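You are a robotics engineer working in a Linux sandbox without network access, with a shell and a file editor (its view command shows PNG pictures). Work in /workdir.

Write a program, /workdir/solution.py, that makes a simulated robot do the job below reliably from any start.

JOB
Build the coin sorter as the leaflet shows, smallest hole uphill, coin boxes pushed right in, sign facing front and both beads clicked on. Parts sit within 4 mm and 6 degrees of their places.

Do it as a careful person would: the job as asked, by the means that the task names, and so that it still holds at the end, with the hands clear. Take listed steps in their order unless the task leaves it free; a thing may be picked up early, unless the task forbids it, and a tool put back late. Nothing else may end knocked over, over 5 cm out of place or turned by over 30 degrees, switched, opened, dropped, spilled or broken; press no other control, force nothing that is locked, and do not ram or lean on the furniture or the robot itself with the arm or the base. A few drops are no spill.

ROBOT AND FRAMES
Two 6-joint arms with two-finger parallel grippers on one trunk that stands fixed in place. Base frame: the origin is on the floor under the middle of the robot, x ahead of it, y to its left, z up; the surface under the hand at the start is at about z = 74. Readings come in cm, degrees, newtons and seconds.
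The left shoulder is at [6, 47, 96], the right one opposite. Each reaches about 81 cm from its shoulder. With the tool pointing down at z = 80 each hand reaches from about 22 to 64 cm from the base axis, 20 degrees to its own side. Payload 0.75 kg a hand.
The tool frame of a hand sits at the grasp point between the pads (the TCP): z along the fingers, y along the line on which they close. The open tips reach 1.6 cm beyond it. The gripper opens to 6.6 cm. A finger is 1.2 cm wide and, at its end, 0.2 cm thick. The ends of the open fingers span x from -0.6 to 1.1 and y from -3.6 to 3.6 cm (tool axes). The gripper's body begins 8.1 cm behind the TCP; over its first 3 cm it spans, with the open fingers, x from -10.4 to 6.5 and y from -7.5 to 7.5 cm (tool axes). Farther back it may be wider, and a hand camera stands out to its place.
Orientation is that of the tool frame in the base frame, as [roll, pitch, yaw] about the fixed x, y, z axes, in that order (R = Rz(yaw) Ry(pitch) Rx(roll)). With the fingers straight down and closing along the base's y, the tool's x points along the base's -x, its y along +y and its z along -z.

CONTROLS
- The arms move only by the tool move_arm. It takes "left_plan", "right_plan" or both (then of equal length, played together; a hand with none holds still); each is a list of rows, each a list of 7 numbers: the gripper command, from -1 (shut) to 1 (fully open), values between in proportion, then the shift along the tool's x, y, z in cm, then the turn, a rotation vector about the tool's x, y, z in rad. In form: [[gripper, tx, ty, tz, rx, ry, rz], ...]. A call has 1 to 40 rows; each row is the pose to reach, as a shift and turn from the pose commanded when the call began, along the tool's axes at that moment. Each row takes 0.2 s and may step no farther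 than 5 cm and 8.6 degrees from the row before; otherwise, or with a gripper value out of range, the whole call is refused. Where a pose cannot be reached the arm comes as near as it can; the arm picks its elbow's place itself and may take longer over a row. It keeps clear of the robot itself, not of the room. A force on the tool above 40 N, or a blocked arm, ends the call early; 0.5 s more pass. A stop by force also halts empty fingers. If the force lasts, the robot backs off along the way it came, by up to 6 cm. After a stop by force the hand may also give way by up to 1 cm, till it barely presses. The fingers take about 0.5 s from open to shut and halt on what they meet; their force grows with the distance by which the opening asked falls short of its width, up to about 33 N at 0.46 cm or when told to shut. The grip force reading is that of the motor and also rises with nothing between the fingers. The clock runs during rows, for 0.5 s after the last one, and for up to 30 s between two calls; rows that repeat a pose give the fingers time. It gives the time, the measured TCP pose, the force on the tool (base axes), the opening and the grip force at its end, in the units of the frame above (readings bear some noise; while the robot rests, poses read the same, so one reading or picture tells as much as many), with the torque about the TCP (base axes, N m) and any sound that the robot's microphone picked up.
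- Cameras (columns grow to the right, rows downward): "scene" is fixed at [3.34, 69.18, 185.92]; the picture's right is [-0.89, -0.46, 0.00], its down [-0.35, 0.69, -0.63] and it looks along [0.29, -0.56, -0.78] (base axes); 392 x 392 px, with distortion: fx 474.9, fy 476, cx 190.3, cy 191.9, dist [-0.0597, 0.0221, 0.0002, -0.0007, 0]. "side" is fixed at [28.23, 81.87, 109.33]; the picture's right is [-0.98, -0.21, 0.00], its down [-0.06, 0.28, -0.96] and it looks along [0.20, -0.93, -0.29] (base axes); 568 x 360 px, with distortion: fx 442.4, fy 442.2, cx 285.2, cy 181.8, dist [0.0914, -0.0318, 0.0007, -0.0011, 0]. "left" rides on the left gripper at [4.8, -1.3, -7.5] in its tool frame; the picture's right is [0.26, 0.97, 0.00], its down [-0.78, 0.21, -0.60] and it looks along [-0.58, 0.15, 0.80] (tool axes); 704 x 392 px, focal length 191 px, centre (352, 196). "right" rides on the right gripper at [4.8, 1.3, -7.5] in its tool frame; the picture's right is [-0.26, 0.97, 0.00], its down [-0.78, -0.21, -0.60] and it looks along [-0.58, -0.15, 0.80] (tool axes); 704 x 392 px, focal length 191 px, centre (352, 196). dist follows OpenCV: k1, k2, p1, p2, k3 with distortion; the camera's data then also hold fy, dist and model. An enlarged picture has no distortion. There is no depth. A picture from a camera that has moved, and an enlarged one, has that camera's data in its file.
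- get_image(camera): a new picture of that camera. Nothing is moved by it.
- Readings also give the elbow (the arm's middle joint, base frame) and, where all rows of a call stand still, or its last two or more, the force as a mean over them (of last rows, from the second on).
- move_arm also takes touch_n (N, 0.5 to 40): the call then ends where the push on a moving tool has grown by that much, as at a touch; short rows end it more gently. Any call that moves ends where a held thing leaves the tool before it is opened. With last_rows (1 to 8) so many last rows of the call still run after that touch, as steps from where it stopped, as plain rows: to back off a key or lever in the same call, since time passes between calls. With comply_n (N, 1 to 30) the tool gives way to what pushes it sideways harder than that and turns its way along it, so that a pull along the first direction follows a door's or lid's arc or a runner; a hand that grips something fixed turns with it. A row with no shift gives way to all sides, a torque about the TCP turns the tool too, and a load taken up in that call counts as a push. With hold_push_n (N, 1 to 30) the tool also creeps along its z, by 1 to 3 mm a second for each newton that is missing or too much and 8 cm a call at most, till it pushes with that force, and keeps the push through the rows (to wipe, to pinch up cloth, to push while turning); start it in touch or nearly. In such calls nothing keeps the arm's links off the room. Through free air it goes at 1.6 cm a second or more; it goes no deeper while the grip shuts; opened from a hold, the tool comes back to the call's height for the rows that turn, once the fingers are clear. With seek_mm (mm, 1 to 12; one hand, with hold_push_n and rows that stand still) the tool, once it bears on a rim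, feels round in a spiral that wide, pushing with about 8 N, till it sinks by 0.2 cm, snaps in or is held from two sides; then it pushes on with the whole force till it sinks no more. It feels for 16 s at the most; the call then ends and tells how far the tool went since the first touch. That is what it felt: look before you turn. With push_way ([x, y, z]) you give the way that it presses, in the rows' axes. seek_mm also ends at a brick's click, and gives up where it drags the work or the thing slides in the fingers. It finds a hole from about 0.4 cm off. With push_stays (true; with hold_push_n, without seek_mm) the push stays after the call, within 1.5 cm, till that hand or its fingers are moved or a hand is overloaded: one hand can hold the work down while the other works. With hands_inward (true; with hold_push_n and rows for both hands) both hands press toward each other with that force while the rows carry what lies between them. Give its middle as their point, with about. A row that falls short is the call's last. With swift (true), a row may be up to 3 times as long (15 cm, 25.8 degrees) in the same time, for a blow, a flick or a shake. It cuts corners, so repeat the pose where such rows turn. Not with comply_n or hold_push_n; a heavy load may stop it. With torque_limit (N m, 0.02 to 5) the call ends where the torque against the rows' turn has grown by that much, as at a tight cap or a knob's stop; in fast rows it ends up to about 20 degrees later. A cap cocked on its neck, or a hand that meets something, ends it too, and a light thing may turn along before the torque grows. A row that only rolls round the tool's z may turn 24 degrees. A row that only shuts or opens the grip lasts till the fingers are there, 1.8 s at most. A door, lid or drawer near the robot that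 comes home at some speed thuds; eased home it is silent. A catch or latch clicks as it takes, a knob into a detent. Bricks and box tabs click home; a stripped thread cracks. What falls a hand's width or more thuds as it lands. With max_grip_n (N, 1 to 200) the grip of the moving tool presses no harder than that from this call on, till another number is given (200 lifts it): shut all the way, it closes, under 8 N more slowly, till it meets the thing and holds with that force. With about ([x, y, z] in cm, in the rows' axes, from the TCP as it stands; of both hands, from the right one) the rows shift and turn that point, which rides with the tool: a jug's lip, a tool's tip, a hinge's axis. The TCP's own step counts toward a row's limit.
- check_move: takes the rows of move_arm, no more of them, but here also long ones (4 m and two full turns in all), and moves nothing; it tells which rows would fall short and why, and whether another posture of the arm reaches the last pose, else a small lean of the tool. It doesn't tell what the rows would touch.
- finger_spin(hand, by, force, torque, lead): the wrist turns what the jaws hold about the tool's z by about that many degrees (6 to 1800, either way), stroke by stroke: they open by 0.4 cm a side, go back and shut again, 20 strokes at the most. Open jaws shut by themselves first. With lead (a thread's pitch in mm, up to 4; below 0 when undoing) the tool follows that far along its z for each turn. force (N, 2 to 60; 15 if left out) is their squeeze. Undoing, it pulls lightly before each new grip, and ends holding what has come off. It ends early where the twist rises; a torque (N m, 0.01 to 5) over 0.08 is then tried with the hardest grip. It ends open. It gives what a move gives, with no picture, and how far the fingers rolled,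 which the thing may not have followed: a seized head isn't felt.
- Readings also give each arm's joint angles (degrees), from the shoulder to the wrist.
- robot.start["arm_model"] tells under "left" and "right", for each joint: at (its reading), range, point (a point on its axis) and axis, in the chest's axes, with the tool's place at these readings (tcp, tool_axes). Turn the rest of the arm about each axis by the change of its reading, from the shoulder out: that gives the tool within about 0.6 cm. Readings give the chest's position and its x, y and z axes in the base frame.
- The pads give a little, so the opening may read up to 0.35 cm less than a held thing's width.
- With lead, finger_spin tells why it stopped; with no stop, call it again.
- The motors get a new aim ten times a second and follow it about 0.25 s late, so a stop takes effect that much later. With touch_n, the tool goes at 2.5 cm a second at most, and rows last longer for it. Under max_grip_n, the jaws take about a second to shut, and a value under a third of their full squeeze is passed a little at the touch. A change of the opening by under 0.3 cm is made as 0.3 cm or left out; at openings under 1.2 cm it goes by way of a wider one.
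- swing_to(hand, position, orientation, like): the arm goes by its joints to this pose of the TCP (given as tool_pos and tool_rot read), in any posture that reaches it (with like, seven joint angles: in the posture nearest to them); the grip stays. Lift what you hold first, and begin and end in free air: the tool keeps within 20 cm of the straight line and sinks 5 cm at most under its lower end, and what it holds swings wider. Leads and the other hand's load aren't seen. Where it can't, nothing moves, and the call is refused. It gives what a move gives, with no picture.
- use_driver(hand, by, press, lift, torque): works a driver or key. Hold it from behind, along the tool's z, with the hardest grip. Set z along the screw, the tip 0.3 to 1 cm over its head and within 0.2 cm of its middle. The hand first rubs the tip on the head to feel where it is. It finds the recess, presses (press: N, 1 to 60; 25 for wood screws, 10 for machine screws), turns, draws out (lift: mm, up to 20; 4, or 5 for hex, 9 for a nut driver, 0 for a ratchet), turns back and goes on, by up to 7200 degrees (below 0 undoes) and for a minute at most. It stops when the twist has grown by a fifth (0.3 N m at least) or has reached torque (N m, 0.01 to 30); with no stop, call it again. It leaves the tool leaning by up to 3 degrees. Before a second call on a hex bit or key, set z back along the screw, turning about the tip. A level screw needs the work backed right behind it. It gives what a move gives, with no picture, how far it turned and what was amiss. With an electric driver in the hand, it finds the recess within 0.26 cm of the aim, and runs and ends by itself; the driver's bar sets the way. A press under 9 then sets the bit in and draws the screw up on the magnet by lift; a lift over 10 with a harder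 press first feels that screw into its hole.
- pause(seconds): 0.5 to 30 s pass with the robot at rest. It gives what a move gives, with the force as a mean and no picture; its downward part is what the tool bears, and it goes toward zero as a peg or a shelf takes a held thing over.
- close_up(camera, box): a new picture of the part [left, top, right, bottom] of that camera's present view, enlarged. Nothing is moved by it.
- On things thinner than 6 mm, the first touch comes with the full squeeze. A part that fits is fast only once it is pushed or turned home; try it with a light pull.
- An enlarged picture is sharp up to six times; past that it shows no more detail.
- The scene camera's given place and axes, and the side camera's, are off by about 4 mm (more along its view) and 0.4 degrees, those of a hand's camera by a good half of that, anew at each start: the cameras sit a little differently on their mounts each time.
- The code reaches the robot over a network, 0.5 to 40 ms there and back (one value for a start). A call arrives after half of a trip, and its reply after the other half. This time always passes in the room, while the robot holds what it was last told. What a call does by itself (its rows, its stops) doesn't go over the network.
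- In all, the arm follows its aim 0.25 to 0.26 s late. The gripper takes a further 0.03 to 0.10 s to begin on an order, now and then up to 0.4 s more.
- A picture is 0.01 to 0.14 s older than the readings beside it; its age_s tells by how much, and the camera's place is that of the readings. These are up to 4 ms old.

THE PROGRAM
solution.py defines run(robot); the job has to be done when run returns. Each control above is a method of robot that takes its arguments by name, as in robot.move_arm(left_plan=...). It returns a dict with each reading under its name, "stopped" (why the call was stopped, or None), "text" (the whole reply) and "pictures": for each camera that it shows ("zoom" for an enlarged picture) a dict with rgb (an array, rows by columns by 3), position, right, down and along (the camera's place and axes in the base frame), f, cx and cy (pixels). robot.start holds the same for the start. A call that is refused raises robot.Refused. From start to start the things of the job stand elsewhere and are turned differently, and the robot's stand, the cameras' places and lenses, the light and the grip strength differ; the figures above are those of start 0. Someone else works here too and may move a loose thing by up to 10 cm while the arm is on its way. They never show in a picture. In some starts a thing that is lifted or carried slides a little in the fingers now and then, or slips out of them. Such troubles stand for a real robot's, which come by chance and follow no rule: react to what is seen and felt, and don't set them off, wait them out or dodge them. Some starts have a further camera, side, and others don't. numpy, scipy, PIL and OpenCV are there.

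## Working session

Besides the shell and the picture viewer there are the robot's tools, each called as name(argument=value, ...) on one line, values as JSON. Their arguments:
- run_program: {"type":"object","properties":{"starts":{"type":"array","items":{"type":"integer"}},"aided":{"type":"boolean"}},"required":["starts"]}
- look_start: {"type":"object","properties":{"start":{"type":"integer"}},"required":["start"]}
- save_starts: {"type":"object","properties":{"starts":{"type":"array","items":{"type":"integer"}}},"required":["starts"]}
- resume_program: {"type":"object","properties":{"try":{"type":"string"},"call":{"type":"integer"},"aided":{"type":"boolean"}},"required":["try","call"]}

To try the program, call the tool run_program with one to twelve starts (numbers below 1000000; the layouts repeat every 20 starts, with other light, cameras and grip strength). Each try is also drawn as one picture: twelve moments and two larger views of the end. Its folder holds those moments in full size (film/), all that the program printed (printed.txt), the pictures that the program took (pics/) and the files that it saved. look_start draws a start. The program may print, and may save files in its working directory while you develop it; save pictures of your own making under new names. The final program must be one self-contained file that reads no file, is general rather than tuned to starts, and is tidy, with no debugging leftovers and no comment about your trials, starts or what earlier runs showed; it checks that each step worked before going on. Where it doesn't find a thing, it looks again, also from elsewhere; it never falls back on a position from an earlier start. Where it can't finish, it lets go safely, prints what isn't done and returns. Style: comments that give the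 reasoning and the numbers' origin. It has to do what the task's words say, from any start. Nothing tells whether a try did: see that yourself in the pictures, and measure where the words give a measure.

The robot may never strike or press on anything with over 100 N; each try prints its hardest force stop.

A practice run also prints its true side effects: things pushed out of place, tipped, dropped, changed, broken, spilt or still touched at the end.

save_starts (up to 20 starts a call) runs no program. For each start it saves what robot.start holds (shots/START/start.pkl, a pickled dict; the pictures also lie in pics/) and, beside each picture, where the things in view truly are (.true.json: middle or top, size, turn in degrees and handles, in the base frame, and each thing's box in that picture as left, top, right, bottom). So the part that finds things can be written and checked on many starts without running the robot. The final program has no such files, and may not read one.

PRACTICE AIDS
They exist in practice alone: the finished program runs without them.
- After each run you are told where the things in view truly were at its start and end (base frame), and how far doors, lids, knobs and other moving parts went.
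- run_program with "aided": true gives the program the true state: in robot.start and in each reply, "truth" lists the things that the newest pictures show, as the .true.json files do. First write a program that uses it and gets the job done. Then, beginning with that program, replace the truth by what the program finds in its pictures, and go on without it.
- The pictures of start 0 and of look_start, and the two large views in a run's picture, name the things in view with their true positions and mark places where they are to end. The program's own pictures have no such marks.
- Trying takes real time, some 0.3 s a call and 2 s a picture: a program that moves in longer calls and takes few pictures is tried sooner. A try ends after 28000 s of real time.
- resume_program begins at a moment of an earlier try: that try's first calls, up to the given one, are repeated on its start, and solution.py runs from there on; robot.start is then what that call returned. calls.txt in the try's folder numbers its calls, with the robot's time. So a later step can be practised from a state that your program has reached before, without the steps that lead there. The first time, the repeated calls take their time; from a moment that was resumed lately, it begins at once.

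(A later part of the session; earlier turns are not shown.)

```bash
cd /workdir; cat src/40_chain.py src/45_arm.py
```

```text
# --------------------------------------------------------------------------------------
# The arms.
# --------------------------------------------------------------------------------------


class Chain:
    """The geometry of one arm, from robot.start["arm_model"]. Joint angles are in rad."""

    def __init__(self, model, chest):
        self.live = np.flatnonzero(norm(model["axis"], axis=1) > 0.5)
        axes = np.array(model["axis"])[self.live] @ chest[:3, :3].T
        self.axes = axes / norm(axes, axis=1, keepdims=True)
        self.points = apply(chest, np.array(model["point"])[self.live])
        self.at = np.array(model["at"])[self.live] * DEG
        self.range = np.array(model["range"])[self.live] * DEG
        self.tool = chest @ pose(model["tcp"], Rotation.from_matrix(np.array(model["tool_axes"]).T).as_matrix())
        self.shoulder, elbow, wrist = self.points[[1, 2, 4]]
        self.length = norm(elbow - self.shoulder) + norm(wrist - elbow)
        self.hand_length = norm(self.tool[:3, 3] - wrist)

    def forward(self, q):
        """The tool's pose, its twist (base axes, about the TCP) for a turn of each joint, and the joints' places."""
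        R, p, axes, points = np.eye(3), np.zeros(3), np.empty((6, 3)), np.empty((6, 3))
        for k in range(6):
            axes[k], points[k] = R @ self.axes[k], R @ self.points[k] + p
            R = R @ cv2.Rodrigues(self.axes[k] * (q[k] - self.at[k]))[0]
            p = points[k] - R @ self.points[k]
        T = pose(p, R) @ self.tool
        return T, np.r_[np.cross(axes, T[:3, 3] - points).T, axes.T], points

    def solve(self, T, q):
        """The joint angles near q that give the tool pose T, or None."""
        scale = np.array([1, 1, 1, 20, 20, 20])
        for _ in range(25):
            here, J, _ = self.forward(q)
            gap, J = difference(T, here) * scale, J * scale[:, None]
            if norm(gap) < 2e-3:
                return q
            step = np.linalg.solve(J.T @ J + 0.01 * np.eye(6), J.T @ gap)
            q = q + step * min(1, 0.4 / norm(step))
        return None

    def posture(self, T):
        """The joint angles for T with the elbow up and the wrist bent downward, as at the start, or None."""
        q = np.array([40, 20, 90, 0, 60, 40]) * DEG
        begin = self.forward(q)[0]
        for share in (0.35, 0.7, 1):
            q = self.solve(nudged(begin, share * difference(T, begin)), q)
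            if q is None:
                return None
        if q[4] < 0:
            q = q * [1, 1, 1, 1, -1, 1] + [0, 0, 0, np.pi, 0, np.pi]
        return (q + np.pi) % (2 * np.pi) - np.pi

    def easy(self, q):
        """Whether q is well within the ranges and away from a straight wrist, where the arm would thrash."""
        return (q is not None and np.all(q > self.range[:, 0] + 5 * DEG) and np.all(q < self.range[:, 1] - 5 * DEG)
                and q[4] > 15 * DEG)

    def stretch(self, T):
        """How far the wrist is from the shoulder at tool pose T."""
        return norm(T[:3, 3] - self.hand_length * T[:3, 2] - self.shoulder)
class Trouble(Exception):
    """A step did not go as meant; it may be tried again."""


DOWN = turn("y", 180)                 # fingers straight down, closing along y
PINCH = np.array([0.35, 0, 0.9])      # the middle of the patch on which the tapered fingers bear, in tool axes
OPENING = 6.6
STRETCH = 58.8                        # farthest wrist from the shoulder that is planned; the arm ends at 60.6

# From slow sweeps of each joint: how far it trails its command by friction, and its stiffness in N cm per rad.
FRICTION = np.array([0.14, 0.85, 0.38, 0.16, 0.18, 0.15]) * DEG
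STIFFNESS = np.array([5.0, 2.1, 5.5, 2.5, 2.5, 0.5]) * 100 / DEG
# How far the joints may truly lie from their readings; together this makes the 2 to 6 degrees that are stated.
JOINT_DOUBT = np.array([0.7, 0.8, 0.8, 2.0, 2.5, 2.0]) * DEG


def grip_pose(point, lean, yaw=0.0):
    """The tool pose that pinches a point. At yaw 0 it closes along y and points down and, by lean, along +x."""
    return shift(*point) @ turn("z", yaw) @ turn("y", -lean) @ DOWN @ shift(*-PINCH)


def axes_pose(position, *axes):
    return pose(position, Rotation.from_matrix(np.array(axes).T).as_matrix())


class Arm:
    """One arm. It keeps apart the pose that is commanded, the one that is read, and the true one (self.hand)."""

    def __init__(self, robot, name):
        self.robot, self.name, self.other, self.held = robot, name, None, None
        self.side = 1 if name == "left" else -1
        start = robot.start
        self.chain = Chain(start["arm_model"][name], axes_pose(start["chest position"], *start["chest axes"]))
        self.hand = Frame(name + " hand", shape=hand_shape(-1.3 * self.side))
        self.fingers = [Frame("finger", self.hand, shape=finger_shape(side)) for side in (-1, 1)]
        self.pads = Frame("pads", self.hand, shift(*PINCH))   # what is held hangs on this frame
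        self.links = [Frame("link", shape=plain_block((-3.5, 3.5), (-3.5, 3.5), (-3, 33))) for _ in range(2)]
        self.sightings, self.weights, self.clicks = [], None, 0
        self.read(start)
        picture = start["pictures"][name]
        camera = axes_pose(picture["position"], picture["right"], picture["down"], picture["along"])
        self.camera = Frame("camera", self.hand, inv(self.reading) @ camera)
        self.wide = View(picture["rgb"], picture["f"], picture["cx"], picture["cy"], self.camera)
        self.grip, self.trail, self.heading = 1.0, np.zeros(6), np.zeros(6)
        self.forget_aim()

    # ---- where the hand truly is

    def read(self, reply):
        turned = Rotation.from_euler("xyz", reply[self.name + "_tool_rot"], degrees=True)
        self.reading = pose(reply[self.name + "_tool_pos"], turned.as_matrix())
        # The joint readings are rounded to 0.1 degree, a millimetre at the hand; the tool's pose is finer.
        coarse = np.array(reply[self.name + "_joint angles"])[self.chain.live] * DEG
        fine = self.chain.solve(self.reading, coarse)
        self.q = coarse if fine is None else fine
        self.opening = reply[self.name + "_grip_width"]
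        self.hand.put(nudged(self.reading, self.error(self.q)))
        for finger, side in zip(self.fingers, (-1, 1)):
            finger.local = shift(y=side * self.opening / 2)
        joints = self.chain.forward(self.q)[2][[1, 2, 4]]
        for link, a, b in zip(self.links, joints, joints[1:]):
            link.put(pose(a, Rotation.align_vectors([b - a], [[0, 0, 1]])[0].as_matrix()))

    def kinship(self, q, J):
        """How the hand's error at posture q goes together with that at each sighting (a Gaussian process)."""
        postures, jacobians = (np.array([s[k] for s in self.sightings]) for k in (0, 1))
        alike = np.exp(-np.sum((postures - q) ** 2, 1) / (2 * 0.6 ** 2))[:, None, None]
        joints = J * JOINT_DOUBT ** 2 @ jacobians.transpose(0, 2, 1)
        return np.hstack((0.75 + 0.25 * alike) * joints + alike * np.diag(slack(0.3, 0.4) ** 2))

    def error(self, q):
        """The twist from the read to the true pose at posture q, as the sightings so far suggest."""
        return self.kinship(q, self.chain.forward(q)[1]) @ self.weights if self.sightings else np.zeros(6)

    def sighted(self):
        """Takes the hand's pose, just fitted to a picture, as true. The newest sighting is met exactly."""
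        self.sightings = [s for s in self.sightings if norm(s[0] - self.q) > 8 * DEG][-30:]
        self.sightings.append((self.q, self.chain.forward(self.q)[1], difference(self.hand.world(), self.reading)))
        noise = np.r_[np.tile(slack(0.15, 0.25), len(self.sightings) - 1), slack(0.005, 0.01)]
        K = np.vstack([self.kinship(q, J) for q, J, _ in self.sightings]) + np.diag(noise ** 2)
        self.weights = np.linalg.solve(K, np.concatenate([s[2] for s in self.sightings]))

    def strangeness(self):
        """From 0 at a posture that was sighted to 1 at one that is 30 degrees or more from all of them."""
        return min([norm(s[0] - self.q) / (30 * DEG) for s in self.sightings] + [1])

    def true_pose(self, q):
        return nudged(self.chain.forward(q)[0], self.error(q))

    def joints_for(self, T, near=None):
        """The joint readings at which the hand is truly at T, or None."""
        q = self.chain.posture(T) if near is None else near
        for _ in range(2):
            q = None if q is None else self.chain.solve(nudged(T, -self.error(q)), q)
        return q

    # ---- moving

    def friction_and_sag(self, q):
        """The shoulder's friction and sag grow with the hand's distance from it (measured at 30 and 52 cm)."""
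        beyond = norm((self.chain.forward(q)[0][:3, 3] - self.chain.shoulder)[:2]) - 30
        shoulder = np.array([0, DEG, 0, 0, 0, 0])
        return FRICTION + 0.014 * beyond * shoulder, -(0.5 + 0.02 * beyond) * shoulder

    def forget_aim(self):
        """At the start and after a stop, the commanded pose is only known to be one that holds the arm here."""
        self.aim_q = self.q + self.friction_and_sag(self.q)[1]
        self.aim, self.trail = self.chain.forward(self.aim_q)[0], np.zeros(6)

    def send(self, poses, **options):
        """Plays commanded poses as rows, with further rows between them where a step would be too long."""
        steps, last = [], self.aim
        for T in poses:
            gap = difference(T, last)
            count = int(max(norm(gap[:3]) / 4.5, norm(gap[3:]) / (7.5 * DEG))) + 1
            steps += [nudged(last, gap * k / count) for k in range(1, count + 1)]
            last = T
        for first in range(0, len(steps), 20):   # 20 rows turn by 150 degrees at most, so their vectors stay unique
            rows = [[self.grip, *to_twist(inv(self.aim) @ T).tolist()] for T in steps[first:first + 20]]
            try:
                reply = self.robot.move_arm(**{self.name + "_plan": rows}, **options)
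            except self.robot.Refused as refusal:
                raise Trouble(f"a move was refused: {refusal}") from refusal
            self.aim = steps[first:first + 20][-1]
            self.read(reply)
            self.other.read(reply)
            self.clicks += "snap" in reply["text"] or "click" in reply["text"]
            if reply["stopped"]:
                self.forget_aim()
                raise Trouble(f"the {self.name} arm was stopped: {reply['stopped']}")

    def follow(self, path, learn=0.0):
        """Goes through joint readings, each joint being led by its friction in the way that it is to move.

        learn: how much of the miss at the end is put down to the command; only for moves through free air.
        """
        poses, reached = [], self.q
        for n, q in enumerate(path):
            friction, sag = self.friction_and_sag(q)
            moves = np.abs(q - reached) > 0.04 * DEG
            self.heading = np.where(moves, np.sign(q - reached), 0.6 * np.sign(self.heading))
            lead = sag + self.trail + friction * self.heading
            if n == 0:   # the friction is taken up before anything is to move
                poses.append(self.chain.forward(reached + lead)[0])
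            reached = np.where(moves, q, reached)
            self.aim_q = q + lead
            poses.append(self.chain.forward(self.aim_q)[0])
        self.send(poses + poses[-1:])
        miss = path[-1] - self.q
        self.trail = self.trail + learn * np.where((np.abs(self.heading) == 1) | (np.abs(miss) > 0.1 * DEG), miss, 0)

    def press(self, T, force):
        """Bears on something at the true pose T with a force (N, base axes).

        The joints are springs of unlike stiffness, so a command that is merely too deep would also push sideways.
        Each joint is instead wound up by just its share of the force.
        """
        q = self.line(T, 5)[-1]
        friction, sag = self.friction_and_sag(q)
        wound = self.chain.forward(q)[1][:3].T @ force / STIFFNESS
        aim = q + sag + self.trail + wound + np.clip(3 * wound, -friction, friction)
        poses = [self.chain.forward(self.aim_q + share * (aim - self.aim_q))[0] for share in (0.33, 0.67, 1, 1)]
        self.aim_q = aim
        self.send(poses)

    def line(self, T, step, start=None):
        """Joint readings along the straight line from the hand's true pose to T."""
        start, q, path = self.hand.world() if start is None else start, self.q, []
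        gap = difference(T, start)
        count = int(max(norm(gap[:3]), norm(gap[3:]) * 25) / step) + 1
        for k in range(1, count + 1):
            q = self.joints_for(nudged(start, gap * k / count), q)
            if q is None:
                raise Trouble(f"the {self.name} arm cannot reach")
            path.append(q)
        return path

    def move(self, T, step=1.0, **how):
        self.follow(self.line(T, step), **how)

    def miss(self, T, point):
        """How far a point (tool axes) lies from where the hand's pose T would put it, along the base axes."""
        return apply(self.hand.world(), point) - apply(T, point)

    def settle(self, T, point, within, axes=np.eye(3), tries=8):
        """Brings a point (tool axes) to where the pose T puts it, within so much along each of the axes' columns.

        A move lands with a scatter of about half a millimetre, so it is repeated until one lands well.
        """
        for _ in range(tries):
            if (np.all(np.abs(self.miss(T, point) @ axes) < within)
                    and norm(difference(T, self.hand.world())[3:]) < 0.6 * DEG):
                return
            self.move(T, learn=0.45)

    def set_opening(self, width, **options):
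        self.grip = float(np.clip(2 * width / OPENING - 1, -1, 1))
        self.send([self.aim] * 2, **options)

    def shut(self, squeeze):
        self.set_opening(0, max_grip_n=squeeze)
        for _ in range(4):   # under a limit the fingers shut slowly
            before = self.opening
            self.send([self.aim])
            if abs(self.opening - before) < 0.03:
                break

    # ---- looking

    def picture(self, points=None, margin=0.0):
        """A picture from the hand's camera: the whole, or enlarged round some points with a margin in cm."""
        size = np.array([self.wide.width, self.wide.height])
        if points is not None:
            seen = apply(inv(self.camera.world()), points)
            pixels, rim = self.wide.project(seen), margin * self.wide.f / np.maximum(seen[:, 2:], 3)
            low, high = np.clip((pixels - rim).min(0), 0, size), np.clip((pixels + rim).max(0), 0, size)
            share = max(np.max((high - low) / size), 1 / 6)   # there is no more detail past six times
        if points is None or share > 0.8:
            picture = self.robot.get_image(camera=self.name)["pictures"][self.name]
        else:
            corner = np.clip((low + high - share * size) / 2, 0, size - share * size)
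            box = np.r_[corner, corner + share * size].astype(int).tolist()
            picture = self.robot.close_up(camera=self.name, box=box)["pictures"]["zoom"]
        return View(picture["rgb"], picture["f"], picture["cx"], picture["cy"], self.camera)

    def find_camera(self):
        """The camera sits some millimetres off its stated place; the outline of the fingers tells how.

        At a single opening, a finger's inner edge can pass for its outline, so three are fitted together.
        """
        sights = []
        for width in (1.6, 4.0, OPENING):
            self.set_opening(width)
            fingers = [Frame("finger", self.hand, finger.local, finger.shape) for finger in self.fingers]
            sights.append((self.picture(), fingers, fingers))
        stated = self.camera.local.copy()
        fit = Fit(sights, {self.camera: slack(0.25, 0.25)}).search([self.camera], keep=6)
        dbg("camera", tw(difference(self.camera.local, stated)), fit.agreement())
        if fit.agreement()[0] < 0.7:
            self.camera.local = stated
        return fit.agreement()[0] >= 0.7
```

```bash
cd /workdir; cat src/48_kit.py src/60_steps.py; cat exp/hooks.py exp/e5.py dev/s.py dev/ov.py dev/build.py
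```

```text
# --------------------------------------------------------------------------------------
# Where each part is packed, where it belongs, and how it is handled.
# --------------------------------------------------------------------------------------

ROUND = tuple(range(0, 360, 15))


@dataclass
class Spot:
    """A place for a part on a tray or on the board."""
    support: Frame
    local: np.ndarray
    engage: float = 0.3         # how far from there the part first meets what guides or holds it
    way: tuple = (0, 0, -1)     # the way in

    def world(self):
        return self.support.world() @ self.local

    def outward(self, distance):
        return -distance * self.support.world()[:3, :3] @ self.way

    def turned(self, degrees):
        return replace(self, local=self.local @ turn("z", degrees))


@dataclass
class Handling:
    kind: str
    width: float                # between the fingers
    points: list                # where it may be pinched, best first
    leans: range                # how far the tool may lean from the vertical, best first
    yaw: float                  # 0: the fingers close along the part's y; 90: along its x
    turns: tuple                # turns about z that leave it the same
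    tip: tuple                  # the point that goes in first
    within: tuple               # how near that point has to be to the way in, along the board's x, y and z
    push: float = 4.0           # newtons with which it is pressed home
    gap: float = 2.4            # how much wider than the part the fingers open
    squeeze: float = 200.0      # newtons of grip at most; 200 is no limit
    snap: float = 0.0           # the last bit of the way, over which it has to be forced until it clicks
    details: tuple = ()         # points that the other hand takes enlarged pictures of


class Part(Frame):
    def __init__(self, name, shape, how, packed, home):
        super().__init__(name, packed.support, packed.local, shape)
        self.how, self.packed, self.home, self.spot = how, packed, home, packed


def kit(left, right, board):
    """All parts in the leaflet's order, from the left and the right tray to the board."""
    how = Handling("wall", CARD, [(0, y, 3.4) for y in (0, -2.5, -5)], range(20, 55, 5), 90, (0, 180),
                   (0, 0, -TAB), (0.03, 0.12, 0.15))
    parts = [Part("stop wall", wall_shape(), how, Spot(right, shift(0, 0, 0.6 + TAB), TAB),
                  Spot(board, shift(WALL_X, 0, 0), TAB))]

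    # From right to left, so that the slots that both arms reach stay free for passing ribs on.
    for k, y in ((4, 5), (3, 0), (2, -10), (1, 10), (0, -5)):
        how = Handling("rib", CARD, [(x, 0, rib_top(k) - 2.4) for x in (0, -1.2)], range(25, 60, 5), 0, (0, 180),
                       (0, 0, -TAB), (0.12, 0.03, 0.15))
        parts.append(Part(f"rib {k + 1}", rib_shape(k), how, Spot(left, shift(11, y, 0.6 + TAB), TAB),
                          Spot(board, shift(0, rib_y(k), 0), TAB)))

    # The ramp lies on the downhill edges of the beds, and its low end is left 1 mm short of the stop.
    how = Handling("ramp", 3.8, [(0, y, 0.45) for y in (0.9, 1.5, -4.0)], range(10, 55, 5), 90, (0,),
                   (0, 0, 0), (0.05, 0.08, 0.15), push=2.0, gap=2.0, squeeze=20.0)
    home = shift(0, 1.78, rib_top(2) - 1 + SLOPE * (1.78 + CARD / 2)) @ turn("x", TILT)
    parts.append(Part("ramp", ramp_shape(), how, Spot(right, shift(-5.5, 0, 1.2), 1.0), Spot(board, home, 1.1)))

    how = Handling("rail", CARD, [(0, y, 3.05 + SLOPE * y) for y in (0, -2.6, -5.2, -7.8)], range(20, 60, 5), 90, (0,),
                   (0, 0, 0), (0.05, 0.08, 0.2), gap=1.8)
    for name, x, side in (("back rail", 10.6, 1), ("front rail", 15.4, -1)):
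        parts.append(Part(name, rail_shape(), how, Spot(right, shift(x, -0.85, 4.62), 3.2),
                          Spot(board, shift(side * RAIL_X, 0, rib_top(2) - NOTCH), 2 * NOTCH)))

    how = Handling("block", 4.4, [(0, 0, 1.3)], range(10, 50, 5), 0, (0, 180), (0, 0, 0), (0.05, 0.05, 0.15),
                   push=2.0, gap=1.6, squeeze=20.0)
    parts.append(Part("slot block", block_shape(), how, Spot(left, shift(-11.8, 6, FLOOR) @ turn("z", 90), 1.0),
                      Spot(board, shift(0, SEAT_Y, rib_top(2) - NOTCH + SEAT_Z - 0.6), 0.8)))

    # The boxes are thin and a full grip crushes them. The green one goes first: its place on the tray is the nearest
    # to the right arm. Each starts 4.5 mm above the board, half of the room that the rail leaves in the lowest bay.
    how = Handling("box", 1.8, [(-5.5, 0, 1.7)], range(30, 60, 5), 0, (0,), (4.5, 0, 0), (0.2, 0.05, 0.15),
                   push=1.0, gap=1.4, squeeze=8.0)
    for colour, bay, y in (("green", 2, -10.2), ("blue", 3, 3.4), ("yellow", 1, 10.2), ("red", 0, -3.4)):
        home = Spot(board, shift(WALL_X - CARD / 2 - 4.5, rib_y(bay + 0.5), 0), 9.35, (0.999, 0, -0.048))
        parts.append(Part(colour + " box", box_shape(), how, Spot(left, shift(-0.4, y, FLOOR), 1.0), home))

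    how = Handling("post", 0.8, [(0, 0, 15.5), (0, 0, 17)], range(45, 85, 5), 0, ROUND, (0, 0, 0), (0.06, 0.06, 0.2),
                   details=((0, 0, 0),))
    for name, side in (("left post", 1), ("right post", -1)):
        parts.append(Part(name, post_shape(), how, Spot(right, shift(20.5, -5 * side, FLOOR), 3.4),
                          Spot(board, shift(POST_X, side * POST_Y, 0), 3.4)))

    how = Handling("sign", 1.6, [(0, y, 2.8) for y in (0, -2, -4.5, -5.5)], range(10, 65, 5), 90, (0,),
                   (0, 0, 0), (0.07, 0.07, 0.2), push=2.0, details=((0, -POST_Y, 0), (0, POST_Y, 0)))
    parts.append(Part("sign", sign_shape(), how, Spot(right, shift(5, 0, FLOOR), 1.0),
                      Spot(board, shift(POST_X, 0, COLLAR), POST_LENGTH - COLLAR)))

    how = Handling("bead", 1.8, [(0, 0, 1.1)], range(50, 10, -5), 0, ROUND, (0, 0, 0), (0.06, 0.06, 0.15), snap=0.62,
                   details=((0, 0, 0),))
    for name, side, y in (("right bead", -1, -9), ("left bead", 1, -3)):
        home = Spot(board, shift(POST_X, side * POST_Y, COLLAR + SIGN_HEIGHT), POST_LENGTH - COLLAR - SIGN_HEIGHT)
        parts.append(Part(name, bead_shape(), how, Spot(left, shift(-11.8, y, FLOOR), 1.0), home))
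    return parts
# --------------------------------------------------------------------------------------
# Choosing the arm, the grip and, where neither arm reaches both ends, a place to pass a part on.
# --------------------------------------------------------------------------------------

BACK = 6.0    # the hand looks from this far back along its fingers before it takes hold, and after it has let go
HOVER = 1.4   # a part is drawn out this far past what holds it, and first looked at this far short of what guides it


@dataclass
class Plan:
    arm: Arm
    grip: np.ndarray      # the tool's pose in the part's frame
    source: Spot          # both are turned to the side of the part that is taken for its front
    target: Spot
    cost: float


class Planner(Scene):
    def end_cost(self, arm, part, obstacles, spot, grip):
        """What speaks against holding a part so at one end of its way; infinite if it cannot be done."""
        hold, away = spot.world() @ grip, spot.outward(spot.engage + HOVER)
        poses = hold, hold @ shift(z=-BACK), shift(*away) @ hold
        if max(arm.chain.stretch(T) for T in poses) > STRETCH + 1.5:
            return np.inf
        fingers = finger_skin(arm, min(part.how.width + part.how.gap, OPENING))
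        between = [*poses, hold @ shift(z=-BACK / 2), shift(*away / 2) @ hold]
        finger_room = min(obstacles.clearance(apply(T, fingers)) for T in between)
        body_room = min(obstacles.clearance(apply(T, arm.hand.shape.skin)) for T in between)
        if finger_room < 0.1 or body_room < 0.6:
            return np.inf
        first = arm.joints_for(hold)
        postures = [first] + [arm.joints_for(T, first) for T in poses[1:] if first is not None]
        if not all(arm.chain.easy(q) for q in postures):
            return np.inf
        stretch = max(arm.chain.stretch(arm.chain.forward(q)[0]) for q in postures)
        if stretch > STRETCH:
            return np.inf
        bend = min(q[4] for q in postures) / DEG
        return (0.15 * max(0, stretch - 53) ** 2 + 8 * max(0, 0.6 - finger_room) + 2 * max(0, 2.2 - body_room) ** 2
                + 0.1 * max(0, 30 - bend))

    def plan(self, arm, part, source, target):
        """The best way for one arm to bring a part from one spot to another, or None."""
        how, obstacles, best = part.how, self.obstacles(arm, but=part, other_arm=False), None
        body = Obstacles([Frame("body", shape=arm.hand.shape)])

        def best_side(spot, grip):
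            return min(((self.end_cost(arm, part, obstacles, spot.turned(t), grip), spot.turned(t)) for t in how.turns),
                       key=lambda option: option[0])

        for (i, point), (j, lean) in itertools.product(enumerate(how.points), enumerate(how.leans)):
            grip, liking = grip_pose(point, lean, how.yaw), 1.0 * i + 0.3 * j
            if best and liking >= best.cost or body.clearance(apply(inv(grip), part.shape.skin)) < 0.5:
                continue
            take = best_side(source, grip)
            if take[0] < np.inf:
                put = best_side(target, grip)
                if liking + take[0] + put[0] < (best.cost if best else np.inf):
                    best = Plan(arm, grip, take[1], put[1], liking + take[0] + put[0])
        return best

    def rests(self, part):
        """Free spots where one arm may leave a part for the other."""
        alike = [other for other in self.parts if other.how.kind == part.how.kind]
        spots = [other.home for other in alike if other is not part and part.how.kind in ("rib", "box")]
        if part.how.kind == "box":
            spots.append(alike[0].packed)
        if part.how.kind == "bead":
            spots.append(Spot(self.board, shift(0, SEAT_Y + 1.2, rib_top(2) - NOTCH + SEAT_Z + 1.8)))
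        return [spot for spot in spots if all(norm((spot.world() - other.world())[:3, 3]) > 3 for other in alike)]

    def next_leg(self, part):
        """The plan that brings a part home, or else to a rest from which the other arm can."""
        here = replace(part.spot, local=part.local)
        options = [(plan.cost, plan) for plan in (self.plan(arm, part, here, part.home) for arm in self.arms) if plan]
        relay = 8   # a relay is worth about as much as a very stretched arm
        if not options or min(cost for cost, _ in options) > relay:
            for rest, arm in itertools.product(self.rests(part), self.arms):
                first = self.plan(arm, part, here, rest)
                second = first and self.plan(arm.other, part, rest, part.home)
                if second:
                    options.append((first.cost + second.cost + relay, first))
        if not options:
            raise Trouble(f"no arm can bring the {part.name} to its place")
        return min(options, key=lambda option: option[0])[1]
import pickle,time,os
np.set_printoptions(precision=2,suppress=True,linewidth=200)
import builtins
LOG=open('log.txt','w',buffering=1)
def print(*a):
    builtins.print(*a,file=LOG)
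    if not(isinstance(a[0],str) and a[0][:2] in('  ','--')) and 'DBG' not in a[-1:].__repr__(): builtins.print(*a)
def overlay(view,drawn,counted,text=''):
    view.render(drawn); im=view.rgb.copy()
    for fr in counted:
        e=view.edge_points(fr,6)
        if not len(e.points): continue
        px=view.pixel_of(apply(fr.world(),e.points)); pl,q=view.edge_candidates(e,3)
        hit=np.max(q*np.exp(-.5*((pl-np.sum(px*e.normal,1)[:,None])/1.2)**2),1)
        for p,h in zip(px,hit): cv2.circle(im,tuple(np.rint(p*16).astype(int)),14,(0,255,0) if h>.3 else (255,0,255),-1,cv2.LINE_AA,4)
    im=im[::-1,::-1].copy(); cv2.putText(im,text,(4,16),0,.55,(0,0,0),3); cv2.putText(im,text,(4,16),0,.55,(255,255,0)); return im
COUNT=[0]; PICKEY={}
def tw(t): return np.array2string(np.array(t)*[1,1,1,1/DEG,1/DEG,1/DEG],precision=2,suppress_small=True,max_line_width=200).replace('  ',' ')
def _report(self,what,fit):
    d=fit.departure().reshape(-1,6)
    print('  #%d %s %.2f/%d'%(COUNT[0],what,*fit.agreement()),*['%s%s'%(f.name[:7],tw(t)) for f,t in zip(fit.free,d) if not(what.startswith('work') and isinstance(f,Part) or f.name=='stand-in')],*['%s %.2f/%d'%(f.name,*fit.agreement([f])) for f in dict.fromkeys(k[1] for k in fit.support) if isinstance(f,Part) and (f in fit.free and not what.startswith('work') or f.parent in fit.free and f.parent.name=='pads')])
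    for k,s in enumerate(fit.sights): cv2.imwrite('o%03d_%d.jpg'%(COUNT[0],k),overlay(*s,'#%d %s %.2f'%(COUNT[0],what,fit.agreement()[0]))[...,::-1],[1,85])
    if not what.startswith('bearing'): pickle.dump(dict(what=what,views=[(PICKEY.get(id(v.rgb)),v.camera.world(),[(f.name,f.world()) for f in d],[f.name for f in c]) for v,d,c in fit.sights]),open('fit%03d.pkl'%COUNT[0],'wb'))
    COUNT[0]+=1
Scene.report=_report
def dbg(*a): builtins.print(*a,file=LOG)
class Counting:
    def __init__(s,robot,n=0): s.__dict__.update(r=robot,n=n,start=robot.start,Refused=robot.Refused,last=None)
    def __getattr__(s,name):
        f=getattr(s.r,name)
        def call(**k):
            s.__dict__['n']+=1; rep=f(**k); s.__dict__['last']=rep if 'clock' in rep else s.last
            for pic in rep.get('pictures',{}).values(): PICKEY[id(pic['rgb'])]=int(pic['rgb'][::7,::7].astype(int).sum())
            if 'heard' in rep['text'] or 'sound' in rep['text'] or 'click' in rep['text'] or rep.get('stopped'): print('   TEXT',s.n,[l for l in rep['text'].split('\n') if not l.startswith(('left','right','chest','clock','stops'))])
            return rep
        return call
def state_of(S):
    fr=S.things()+[f for a in S.arms for f in (a.hand,a.pads,a.camera)]
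    return dict(frames=[(fr.index(f.parent) if f.parent else None,f.local.tolist()) for f in fr],
      arms=[dict(sightings=[[x.tolist() for x in s] for s in a.sightings],weights=a.weights.tolist(),aim=a.aim.tolist(),aim_q=a.aim_q.tolist(),trail=a.trail.tolist(),heading=a.heading.tolist(),grip=a.grip,held=S.parts.index(a.held) if a.held else None) for a in S.arms],n=S.left.robot.n,count=COUNT[0],spots=[(fr.index(p.spot.support),p.spot.local.tolist(),p.spot.engage,p.spot.way) for p in S.parts],extra=getattr(S,'extra',{}))
def checkpoint(S):
    import json; n=S.left.robot.n; json.dump(state_of(S),open('state%04d.json'%n,'w')); print('-- checkpoint',n,'clock %.0f cpu %.0f'%(S.left.robot.last['clock'],time.process_time()))
def restore(cls,robot):
    st=STATE; R=Counting(robot,st['n']); now=robot.start
    first=dict(START0); first['pictures']={k:dict(v,rgb=np.zeros((392,704,3),'u1')) for k,v in first['pictures'].items()}; R.__dict__['start']=first
    S=cls(R); fr=S.things()+[f for a in S.arms for f in (a.hand,a.pads,a.camera)]
    for f,(p,l) in zip(fr,st['frames']): f.parent=None if p is None else fr[p]; f.local=np.array(l)
    for a,d in zip(S.arms,st['arms']):
        a.sightings=[tuple(np.array(x) for x in s) for s in d['sightings']]; a.grip=d['grip']; a.held=None if d['held'] is None else S.parts[d['held']]
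        for k in ('weights','aim','aim_q','trail','heading'): setattr(a,k,np.array(d[k]))
        a.read(now)
    for p,(i,l,e,w) in zip(S.parts,st['spots']): p.spot=Spot(fr[i],np.array(l),e,w)
    COUNT[0]=st['count']; R.__dict__['last']=now; return S
def begin(cls,robot):
    if 'STATE' in globals(): return restore(cls,robot),True
    import json
    keep={k:v for k,v in robot.start.items() if k not in('pictures','text','truth')}
    keep['pictures']={k:{a:b for a,b in v.items() if a!='rgb'} for k,v in robot.start['pictures'].items() if k in('left','right')}
    json.dump(keep,open('start.json','w'),default=lambda x:np.asarray(x).tolist())
    return cls(Counting(robot)),False
def run(robot):
    S,resumed=begin(Worker,robot)
    try:
        if not resumed:
            S.survey(); checkpoint(S)
            if abs(S.board.local[0,3]-49.5)>1.2: S.shift_board(shift(49.5,S.board.local[1,3],TABLE+BOARD)); checkpoint(S)
        for p in S.parts[:UPTO]: S.bring(p)
        for a in S.arms: S.park(a)
    except Trouble as e: print('TROUBLE',e)
import sys,glob,re,numpy as np
# s.py RUN...: one line per try: legs with number of attempts, big in-hand moves, doubtful bearings, sounds, troubles
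for pat in sys.argv[1:]:
  for d in sorted(glob.glob('/workdir/runs/%s*'%pat)):
    try: L=open(d+'/log.txt').read().split('\n')
    except Exception: continue
    out=[]; cur=None; last=''
    for l in L:
        if l.startswith('=='):
            w=l.split(); k=w.index('lean') if 'lean' in w else 3; cur=[''.join(x[:3] for x in w[1:k-1])+w[k-1][0].upper(),0,[]]; out.append(cur)
        elif cur is None: cur=['start',0,[]]; out.append(cur)
        if l.startswith('settled'): cur[1]+=1
        m=re.search(r'#(\d+) search.*pads\[([^\]]*)\]',l)
        if m:
            v=np.array(m.group(2).split(),float)
            if np.hypot(v[0],v[2])>.5 or abs(v[4])>3: cur[2].append('slide#%s(%.1f,%.1f,%.0f)'%(m.group(1),v[0],v[2],v[4]))
        if 'doubtful' in l: cur[2].append('dbt'+l.split()[0])
        if 'TEXT' in l: cur[2].append(l.strip()[5:90])
        if l.startswith(('TROUBLE','trouble')): cur[2].append('!!'+l[8:100])
        if l.startswith('-- check'): last=l[14:]
    print(d.split('/')[-1],'['+last+']',' '.join(c[0]+('x%d'%c[1] if c[1]>1 else '')+(str(c[2]).replace("'",'').replace('"','') if c[2] else '') for c in out if c[1]>1 or c[2] or c is out[-1]))
import sys,glob,cv2,numpy as np
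# ov.py cols scale pattern...   (pattern: RUN_START:n,n or a-b)
cols,sc=int(sys.argv[1]),float(sys.argv[2]); fs=[]
for a in sys.argv[3:]:
    run,sel=a.split(':'); r,_,st=run.partition('_')
    for d in sorted(glob.glob('/workdir/runs/%03d_start%s'%(int(r),st or '*'))):
        for t in sel.split(','):
            if t[0]=='f': fs+=sorted(glob.glob(d+'/film/*'))[int(t[1:]):][:1]; continue
            if t[0]=='p': fs+=glob.glob(d+'/pics/%03d_*.png'%int(t[1:])); continue
            lo,_,hi=t.partition('-')
            for n in range(int(lo),int(hi or lo)+1): fs+=sorted(glob.glob(d+'/o%03d_*.jpg'%n))
ims=[cv2.imread(f) for f in fs]; ims=[cv2.resize(i[::-1,::-1] if '/pics/' in f and i.shape[1]==704 else i,None,fx=sc*392/i.shape[0],fy=sc*392/i.shape[0],interpolation=cv2.INTER_AREA if sc<1 else cv2.INTER_CUBIC) for i,f in zip(ims,fs)]
h,w=max(i.shape[0] for i in ims),max(i.shape[1] for i in ims); W=np.zeros((h*((len(ims)+cols-1)//cols),w*cols,3),'u1')
for k,i in enumerate(ims): W[h*(k//cols):h*(k//cols)+i.shape[0],w*(k%cols):w*(k%cols)+i.shape[1]]=i
cv2.imwrite('/workdir/pics/a.png',W); print(len(ims))
import sys,glob
# build.py [exp file] [last prefix]: concatenates the sources (and an experiment's run) into solution.py
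fs=sorted(glob.glob('/workdir/src/[0-9]*.py'))
if len(sys.argv)>2: fs=[f for f in fs if f.split('/')[-1][:2]<=sys.argv[2]]
parts=[open(f).read().strip('\n') for f in fs]
if len(sys.argv)>1: parts+=[open(f).read() for f in sys.argv[1].split(',')]
open('/workdir/solution.py','w').write('\n\n\n'.join(parts).rstrip('\n')+'\n')
compile(open('/workdir/solution.py').read(),'solution.py','exec')
```

```bash
cd /workdir; cut -c1-220 runs/026_start2/log.txt; echo; tail -32 runs/026_start5/log.txt | cut -c1-220; ls runs/026_start2 | head -80 | tr '\n' ' '
```

```text
camera [ 0.2 -0.15 -0.07 -0.1  0.03 0.05] (np.float64(0.9383594045850518), np.float64(296.0))
camera [-0.17 0.  -0.04 -0.05 -0.03 0.21] (np.float64(0.9118641638240504), np.float64(306.0))
  #0 find right tray 0.87/586 right t[-1.85 4.37 -0.  -0.  -0.  -0.88] right h[-0.03 -0.09 0.01 -0.48 1.54 -0.01]
  #1 find board 0.86/241 board[-0.33 3.78 -0.  0.  0.  -0.49] right h[-0.01 -0.08 -0.14 1.62 -1.05 -0.54]
  #2 find board 0.86/204 board[-0.02 0.02 -0.  -0.  -0.  0.12] left ha[-0.6 -0.01 -0.57 -1.13 1.45 2.11]
  #3 find left tray 0.83/649 left tr[-1.95 3.39 0.  0.  -0.  0.15] left ha[ 0.03 -0.05 0.3  1.26 1.28 -0.31]
-- checkpoint 25 clock 34 cpu 5
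== stop wall right lean 35 [ 0.  -2.5  3.4] to [5.05 0.   0.  ]
  #4 bearing 0.84/1181 right h[-0.19 -0.43 -0.25 0.29 -1.05 0.22] right t[-0.01 -0.  -0.  -0.  -0.  0. ]
  #5 locate stop wall 0.85/1184 right h[ 0.  -0.01 -0.01 -0.06 -0.02 0.01] stop wa[-0.02 -0.01 -0.01 0.46 0.57 -0.03] stop wall 0.84/213
  #6 bearing 0.87/762 right h[-0.01 -0.02 -0.03 -0.03 0.17 -0.04] right t[-0.  0.  -0.  0.  -0.  -0.01]
  #7 locate stop wall 0.87/749 right h[ 0.  0.  -0.  0.01 -0.03 -0.02] stop wa[-0.01 0.  -0.  0.41 0.12 0.09] stop wall 0.90/143
pinch miss [ 0.03 -0.   -0.01]
opening 0.49 moved [-0.04 0.  0.07 0.14 0.2 -0.08]
lifted, opening 0.49
stations [array([-16.03,  16.86,  19.27])]
  #8 bearing 0.94/509 left ha[ 0.88 0.3  0.9 -1.87 -3.19 1.5 ] board[-0.  -0.01 0.  0.  0.  0.02]
  #9 bearing 0.95/215 right h[ 0.26 -0.55 -0.43 3.44 -0.16 -3.21] board[-0.01 0.01 -0.  -0.  0.  -0.01]
  #10 search stop wall 0.86/547 right h[-0.  0.  -0.  0.01 0.02 -0. ] pads[-0.09 -0.03 -0.03 -0.8  5.93 0.68] stop wall 0.81/336
  #11 work stop wall 0.90/1079 right h[-0.  0.  -0.  0.01 0.02 0.01] pads[ 0.02 -0.01 0.01 -0.07 0.05 0.1 ] stop wall 0.81/344
  #12 bearing 0.93/540 left ha[-0.4  0.24 -0.17 1.54 1.01 -0.63] board[-0.06 0.01 -0.  -0.  -0.  0.12]
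  #13 bearing 0.96/215 right h[-0.08 -0.38 -0.03 -1.86 -0.39 1.07] board[-0.04 -0.  -0.  -0.  -0.  -0.08]
  #14 search stop wall 0.86/578 right h[-0.01 -0.02 -0.03 -0.07 0.09 0.06] pads[-0.09 -0.  -0.05 0.27 6.1 -0.52] stop wall 0.79/363
  #15 work stop wall 0.90/1113 right h[ 0.01 0.02 0.  0.12 -0.07 0. ] pads[ 0.01 0.  -0.  -0.03 0.06 -0.03] stop wall 0.80/364
  #16 bearing doubtful 0.92/540 left ha[-0.42 0.29 -0.23 1.44 1.39 -1.03] board[-0.22 0.  -0.  -0.  -0.  0.17]
  #17 bearing 0.91/548 left ha[-0.2 -0.01 -0.35 1.54 1.43 -0.92] board[-0.67 -0.  -0.  -0.  -0.  0.04]
TROUBLE the board is not where it was

  #32 bearing 0.96/473 left ha[-0.02 0.03 -0.02 0.03 0.02 -0.06] board[-0.02 -0.01 -0.  0.  -0.  -0. ]
  #33 bearing 0.96/160 right h[ 0.02 0.02 -0.04 0.28 0.4  0.15] board[ 0.  0.01 -0.  0.  0.  0.07]
  #34 search stop wall 0.87/430 right h[-0.  0.  -0.  0.02 0.01 0. ] pads[-0.02 0.  -0.01 -0.22 -0.22 -0.02] stop wall 0.81/270
  #35 work stop wall 0.90/917 right h[-0.  0.  -0.  0.01 0.  -0. ] pads[-0.02 0.  0.01 -0.1 -0.05 -0.07] stop wall 0.77/286
seen [-0.03 -0.06 0.01 -0.19 0.1 -0.05]
  #36 bearing 0.87/572 right h[-0.01 0.08 -0.03 0.38 -0.08 0.06] board[ 0.01 -0.  -0.  -0.  0.  0.02]
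  #37 locate stop wall 0.87/567 right h[-0.  0.01 -0.  0.02 0.04 0.02] stop wa[-0.04 -0.01 -0.01 0.12 0.46 -0.1 ] stop wall 0.77/213
left at [-0.04 -0.01 -0.01 0.12 0.46 -0.1 ]
-- checkpoint 83 clock 136 cpu 16
== rib 5 left lean 55 [0.   0.   5.49] to [ 0.  10.4  0. ]
  #38 bearing 0.85/810 left ha[-0.13 -0.48 -0.2  0.68 0.2 -0.25] left tr[ 0.  0.01 -0.  -0.  0.  0.02]
  #39 locate rib 5 0.85/814 left ha[ 0.  -0.01 -0.  -0.05 -0.01 0.01] rib 5[ 0.03 0.02 -0.  0.1  0.48 0.09] rib 5 0.91/195
  #40 bearing 0.84/575 left ha[-0.03 -0.05 -0.01 -0.08 0.17 -0.08] left tr[-0.  0.01 -0.  -0.  -0.  -0.01]
  #41 locate rib 5 0.85/573 left ha[-0.01 -0.01 -0.  -0.03 0.08 -0.02] rib 5[-0.01 -0.02 0.01 -0.17 0.32 0.09] rib 5 0.90/169
pinch miss [ 0.07 -0.02  0.02]
opening 0.48 moved [-0.01 0.05 -0.  -0.16 -0.14 -0.45]
lifted, opening 0.48
stations [array([ -5.62, -25.37,  14.8 ])]
  #42 bearing 0.67/409 right h[ 0.45 1.27 1.27 4.94 -1.76 -2.2 ] board[ 0.03 -0.02 0.  -0.  0.  0.07]
  #43 bearing 0.65/200 left ha[ 0.95 -0.78 -0.47 0.81 -7.47 2.11] board[ 0.02 0.02 0.  -0.  0.  0.02]
  #44 search rib 5 0.76/470 left ha[ 0.12 0.33 0.11 1.69 -0.8  0.3 ] pads[-0.34 0.1  0.23 -2.45 -5.61 -0.27] rib 5 0.83/283
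  #45 work rib 5 0.74/840 left ha[ 0.01 -0.06 0.08 0.03 -0.62 0.15] pads[-0.06 0.01 -0.1 -0.05 0.4 -0.26] rib 5 0.82/284
  #46 bearing 0.84/400 right h[-0.57 -0.51 -1.09 -2.11 2.1  3.13] board[-0.04 0.03 -0.  0.  -0.  0.04]
  #47 bearing 0.75/235 left ha[-1.56 -0.66 -0.2  2.81 6.94 0.62] board[-0.04 0.03 -0.  -0.  -0.  0.15]
  #48 search rib 5 0.80/556 left ha[ 0.18 -0.08 -0.17 -0.41 -0.9 -0.06] pads[ 0.33 -0.03 0.05 0.46 -7.7  0.35] rib 5 0.84/320
  #49 work rib 5 0.82/944 left ha[ 0.04 0.03 -0.04 0.03 -0.03 -0.16] pads[-0.  0.01 0.04 0.01 0.21 0.04] rib 5 0.85/311
  #50 bearing 0.62/388 right h[-0.04 0.12 0.1 -0.5 -0.49 1.31] board[ 0.02 -0.02 0.  -0.  -0.  0.17]
  #51 bearing doubtful 0.60/350 left ha[-0.08 0.22 0.37 0.74 0.39 0.39] board[-0.08 -0.05 0.  0.  -0.  0.37]
  #52 bearing 0.59/352 left ha[ 0.16 0.02 0.2  0.32 0.69 -0.3 ] board[-0.34 -0.24 0.  0.  -0.  1.5 ]
  #53 search rib 5 0.50/677 left ha[-0.02 0.02 0.04 0.1  0.14 -0.05] pads[-0.48 -0.01 0.78 1.76 0.06 -0.94] rib 5 0.39/317
  #54 work rib 5 0.54/1008 left ha[ 0.06 0.  -0.05 -0.14 -0.2 -0.21] pads[ 0.16 0.01 0.01 -0.11 0.12 -0.54] rib 5 0.39/323
TROUBLE the rib 5 is not seen in the fingers
calls.txt film film.png fit000.pkl fit001.pkl fit002.pkl fit003.pkl fit005.pkl fit007.pkl fit010.pkl fit011.pkl fit014.pkl fit015.pkl log.txt o000_0.jpg o001_0.jpg o002_0.jpg o003_0.jpg o004_0.jpg o005_0.jpg o006_0.jpg o007_0.jpg o008_0.jpg o009_0.jpg o010_0.jpg o010_1.jpg o011_0.jpg o011_1.jpg o012_0.jpg o013_0.jpg o014_0.jpg o014_1.jpg o015_0.jpg o015_1.jpg o016_0.jpg o017_0.jpg pics printed.txt solution.py start.json state0025.json 
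```

```bash
cd /workdir; python3 dev/ov.py 3 0.8 26_2:10,14,15,16,17,f11
```

```text
9
```

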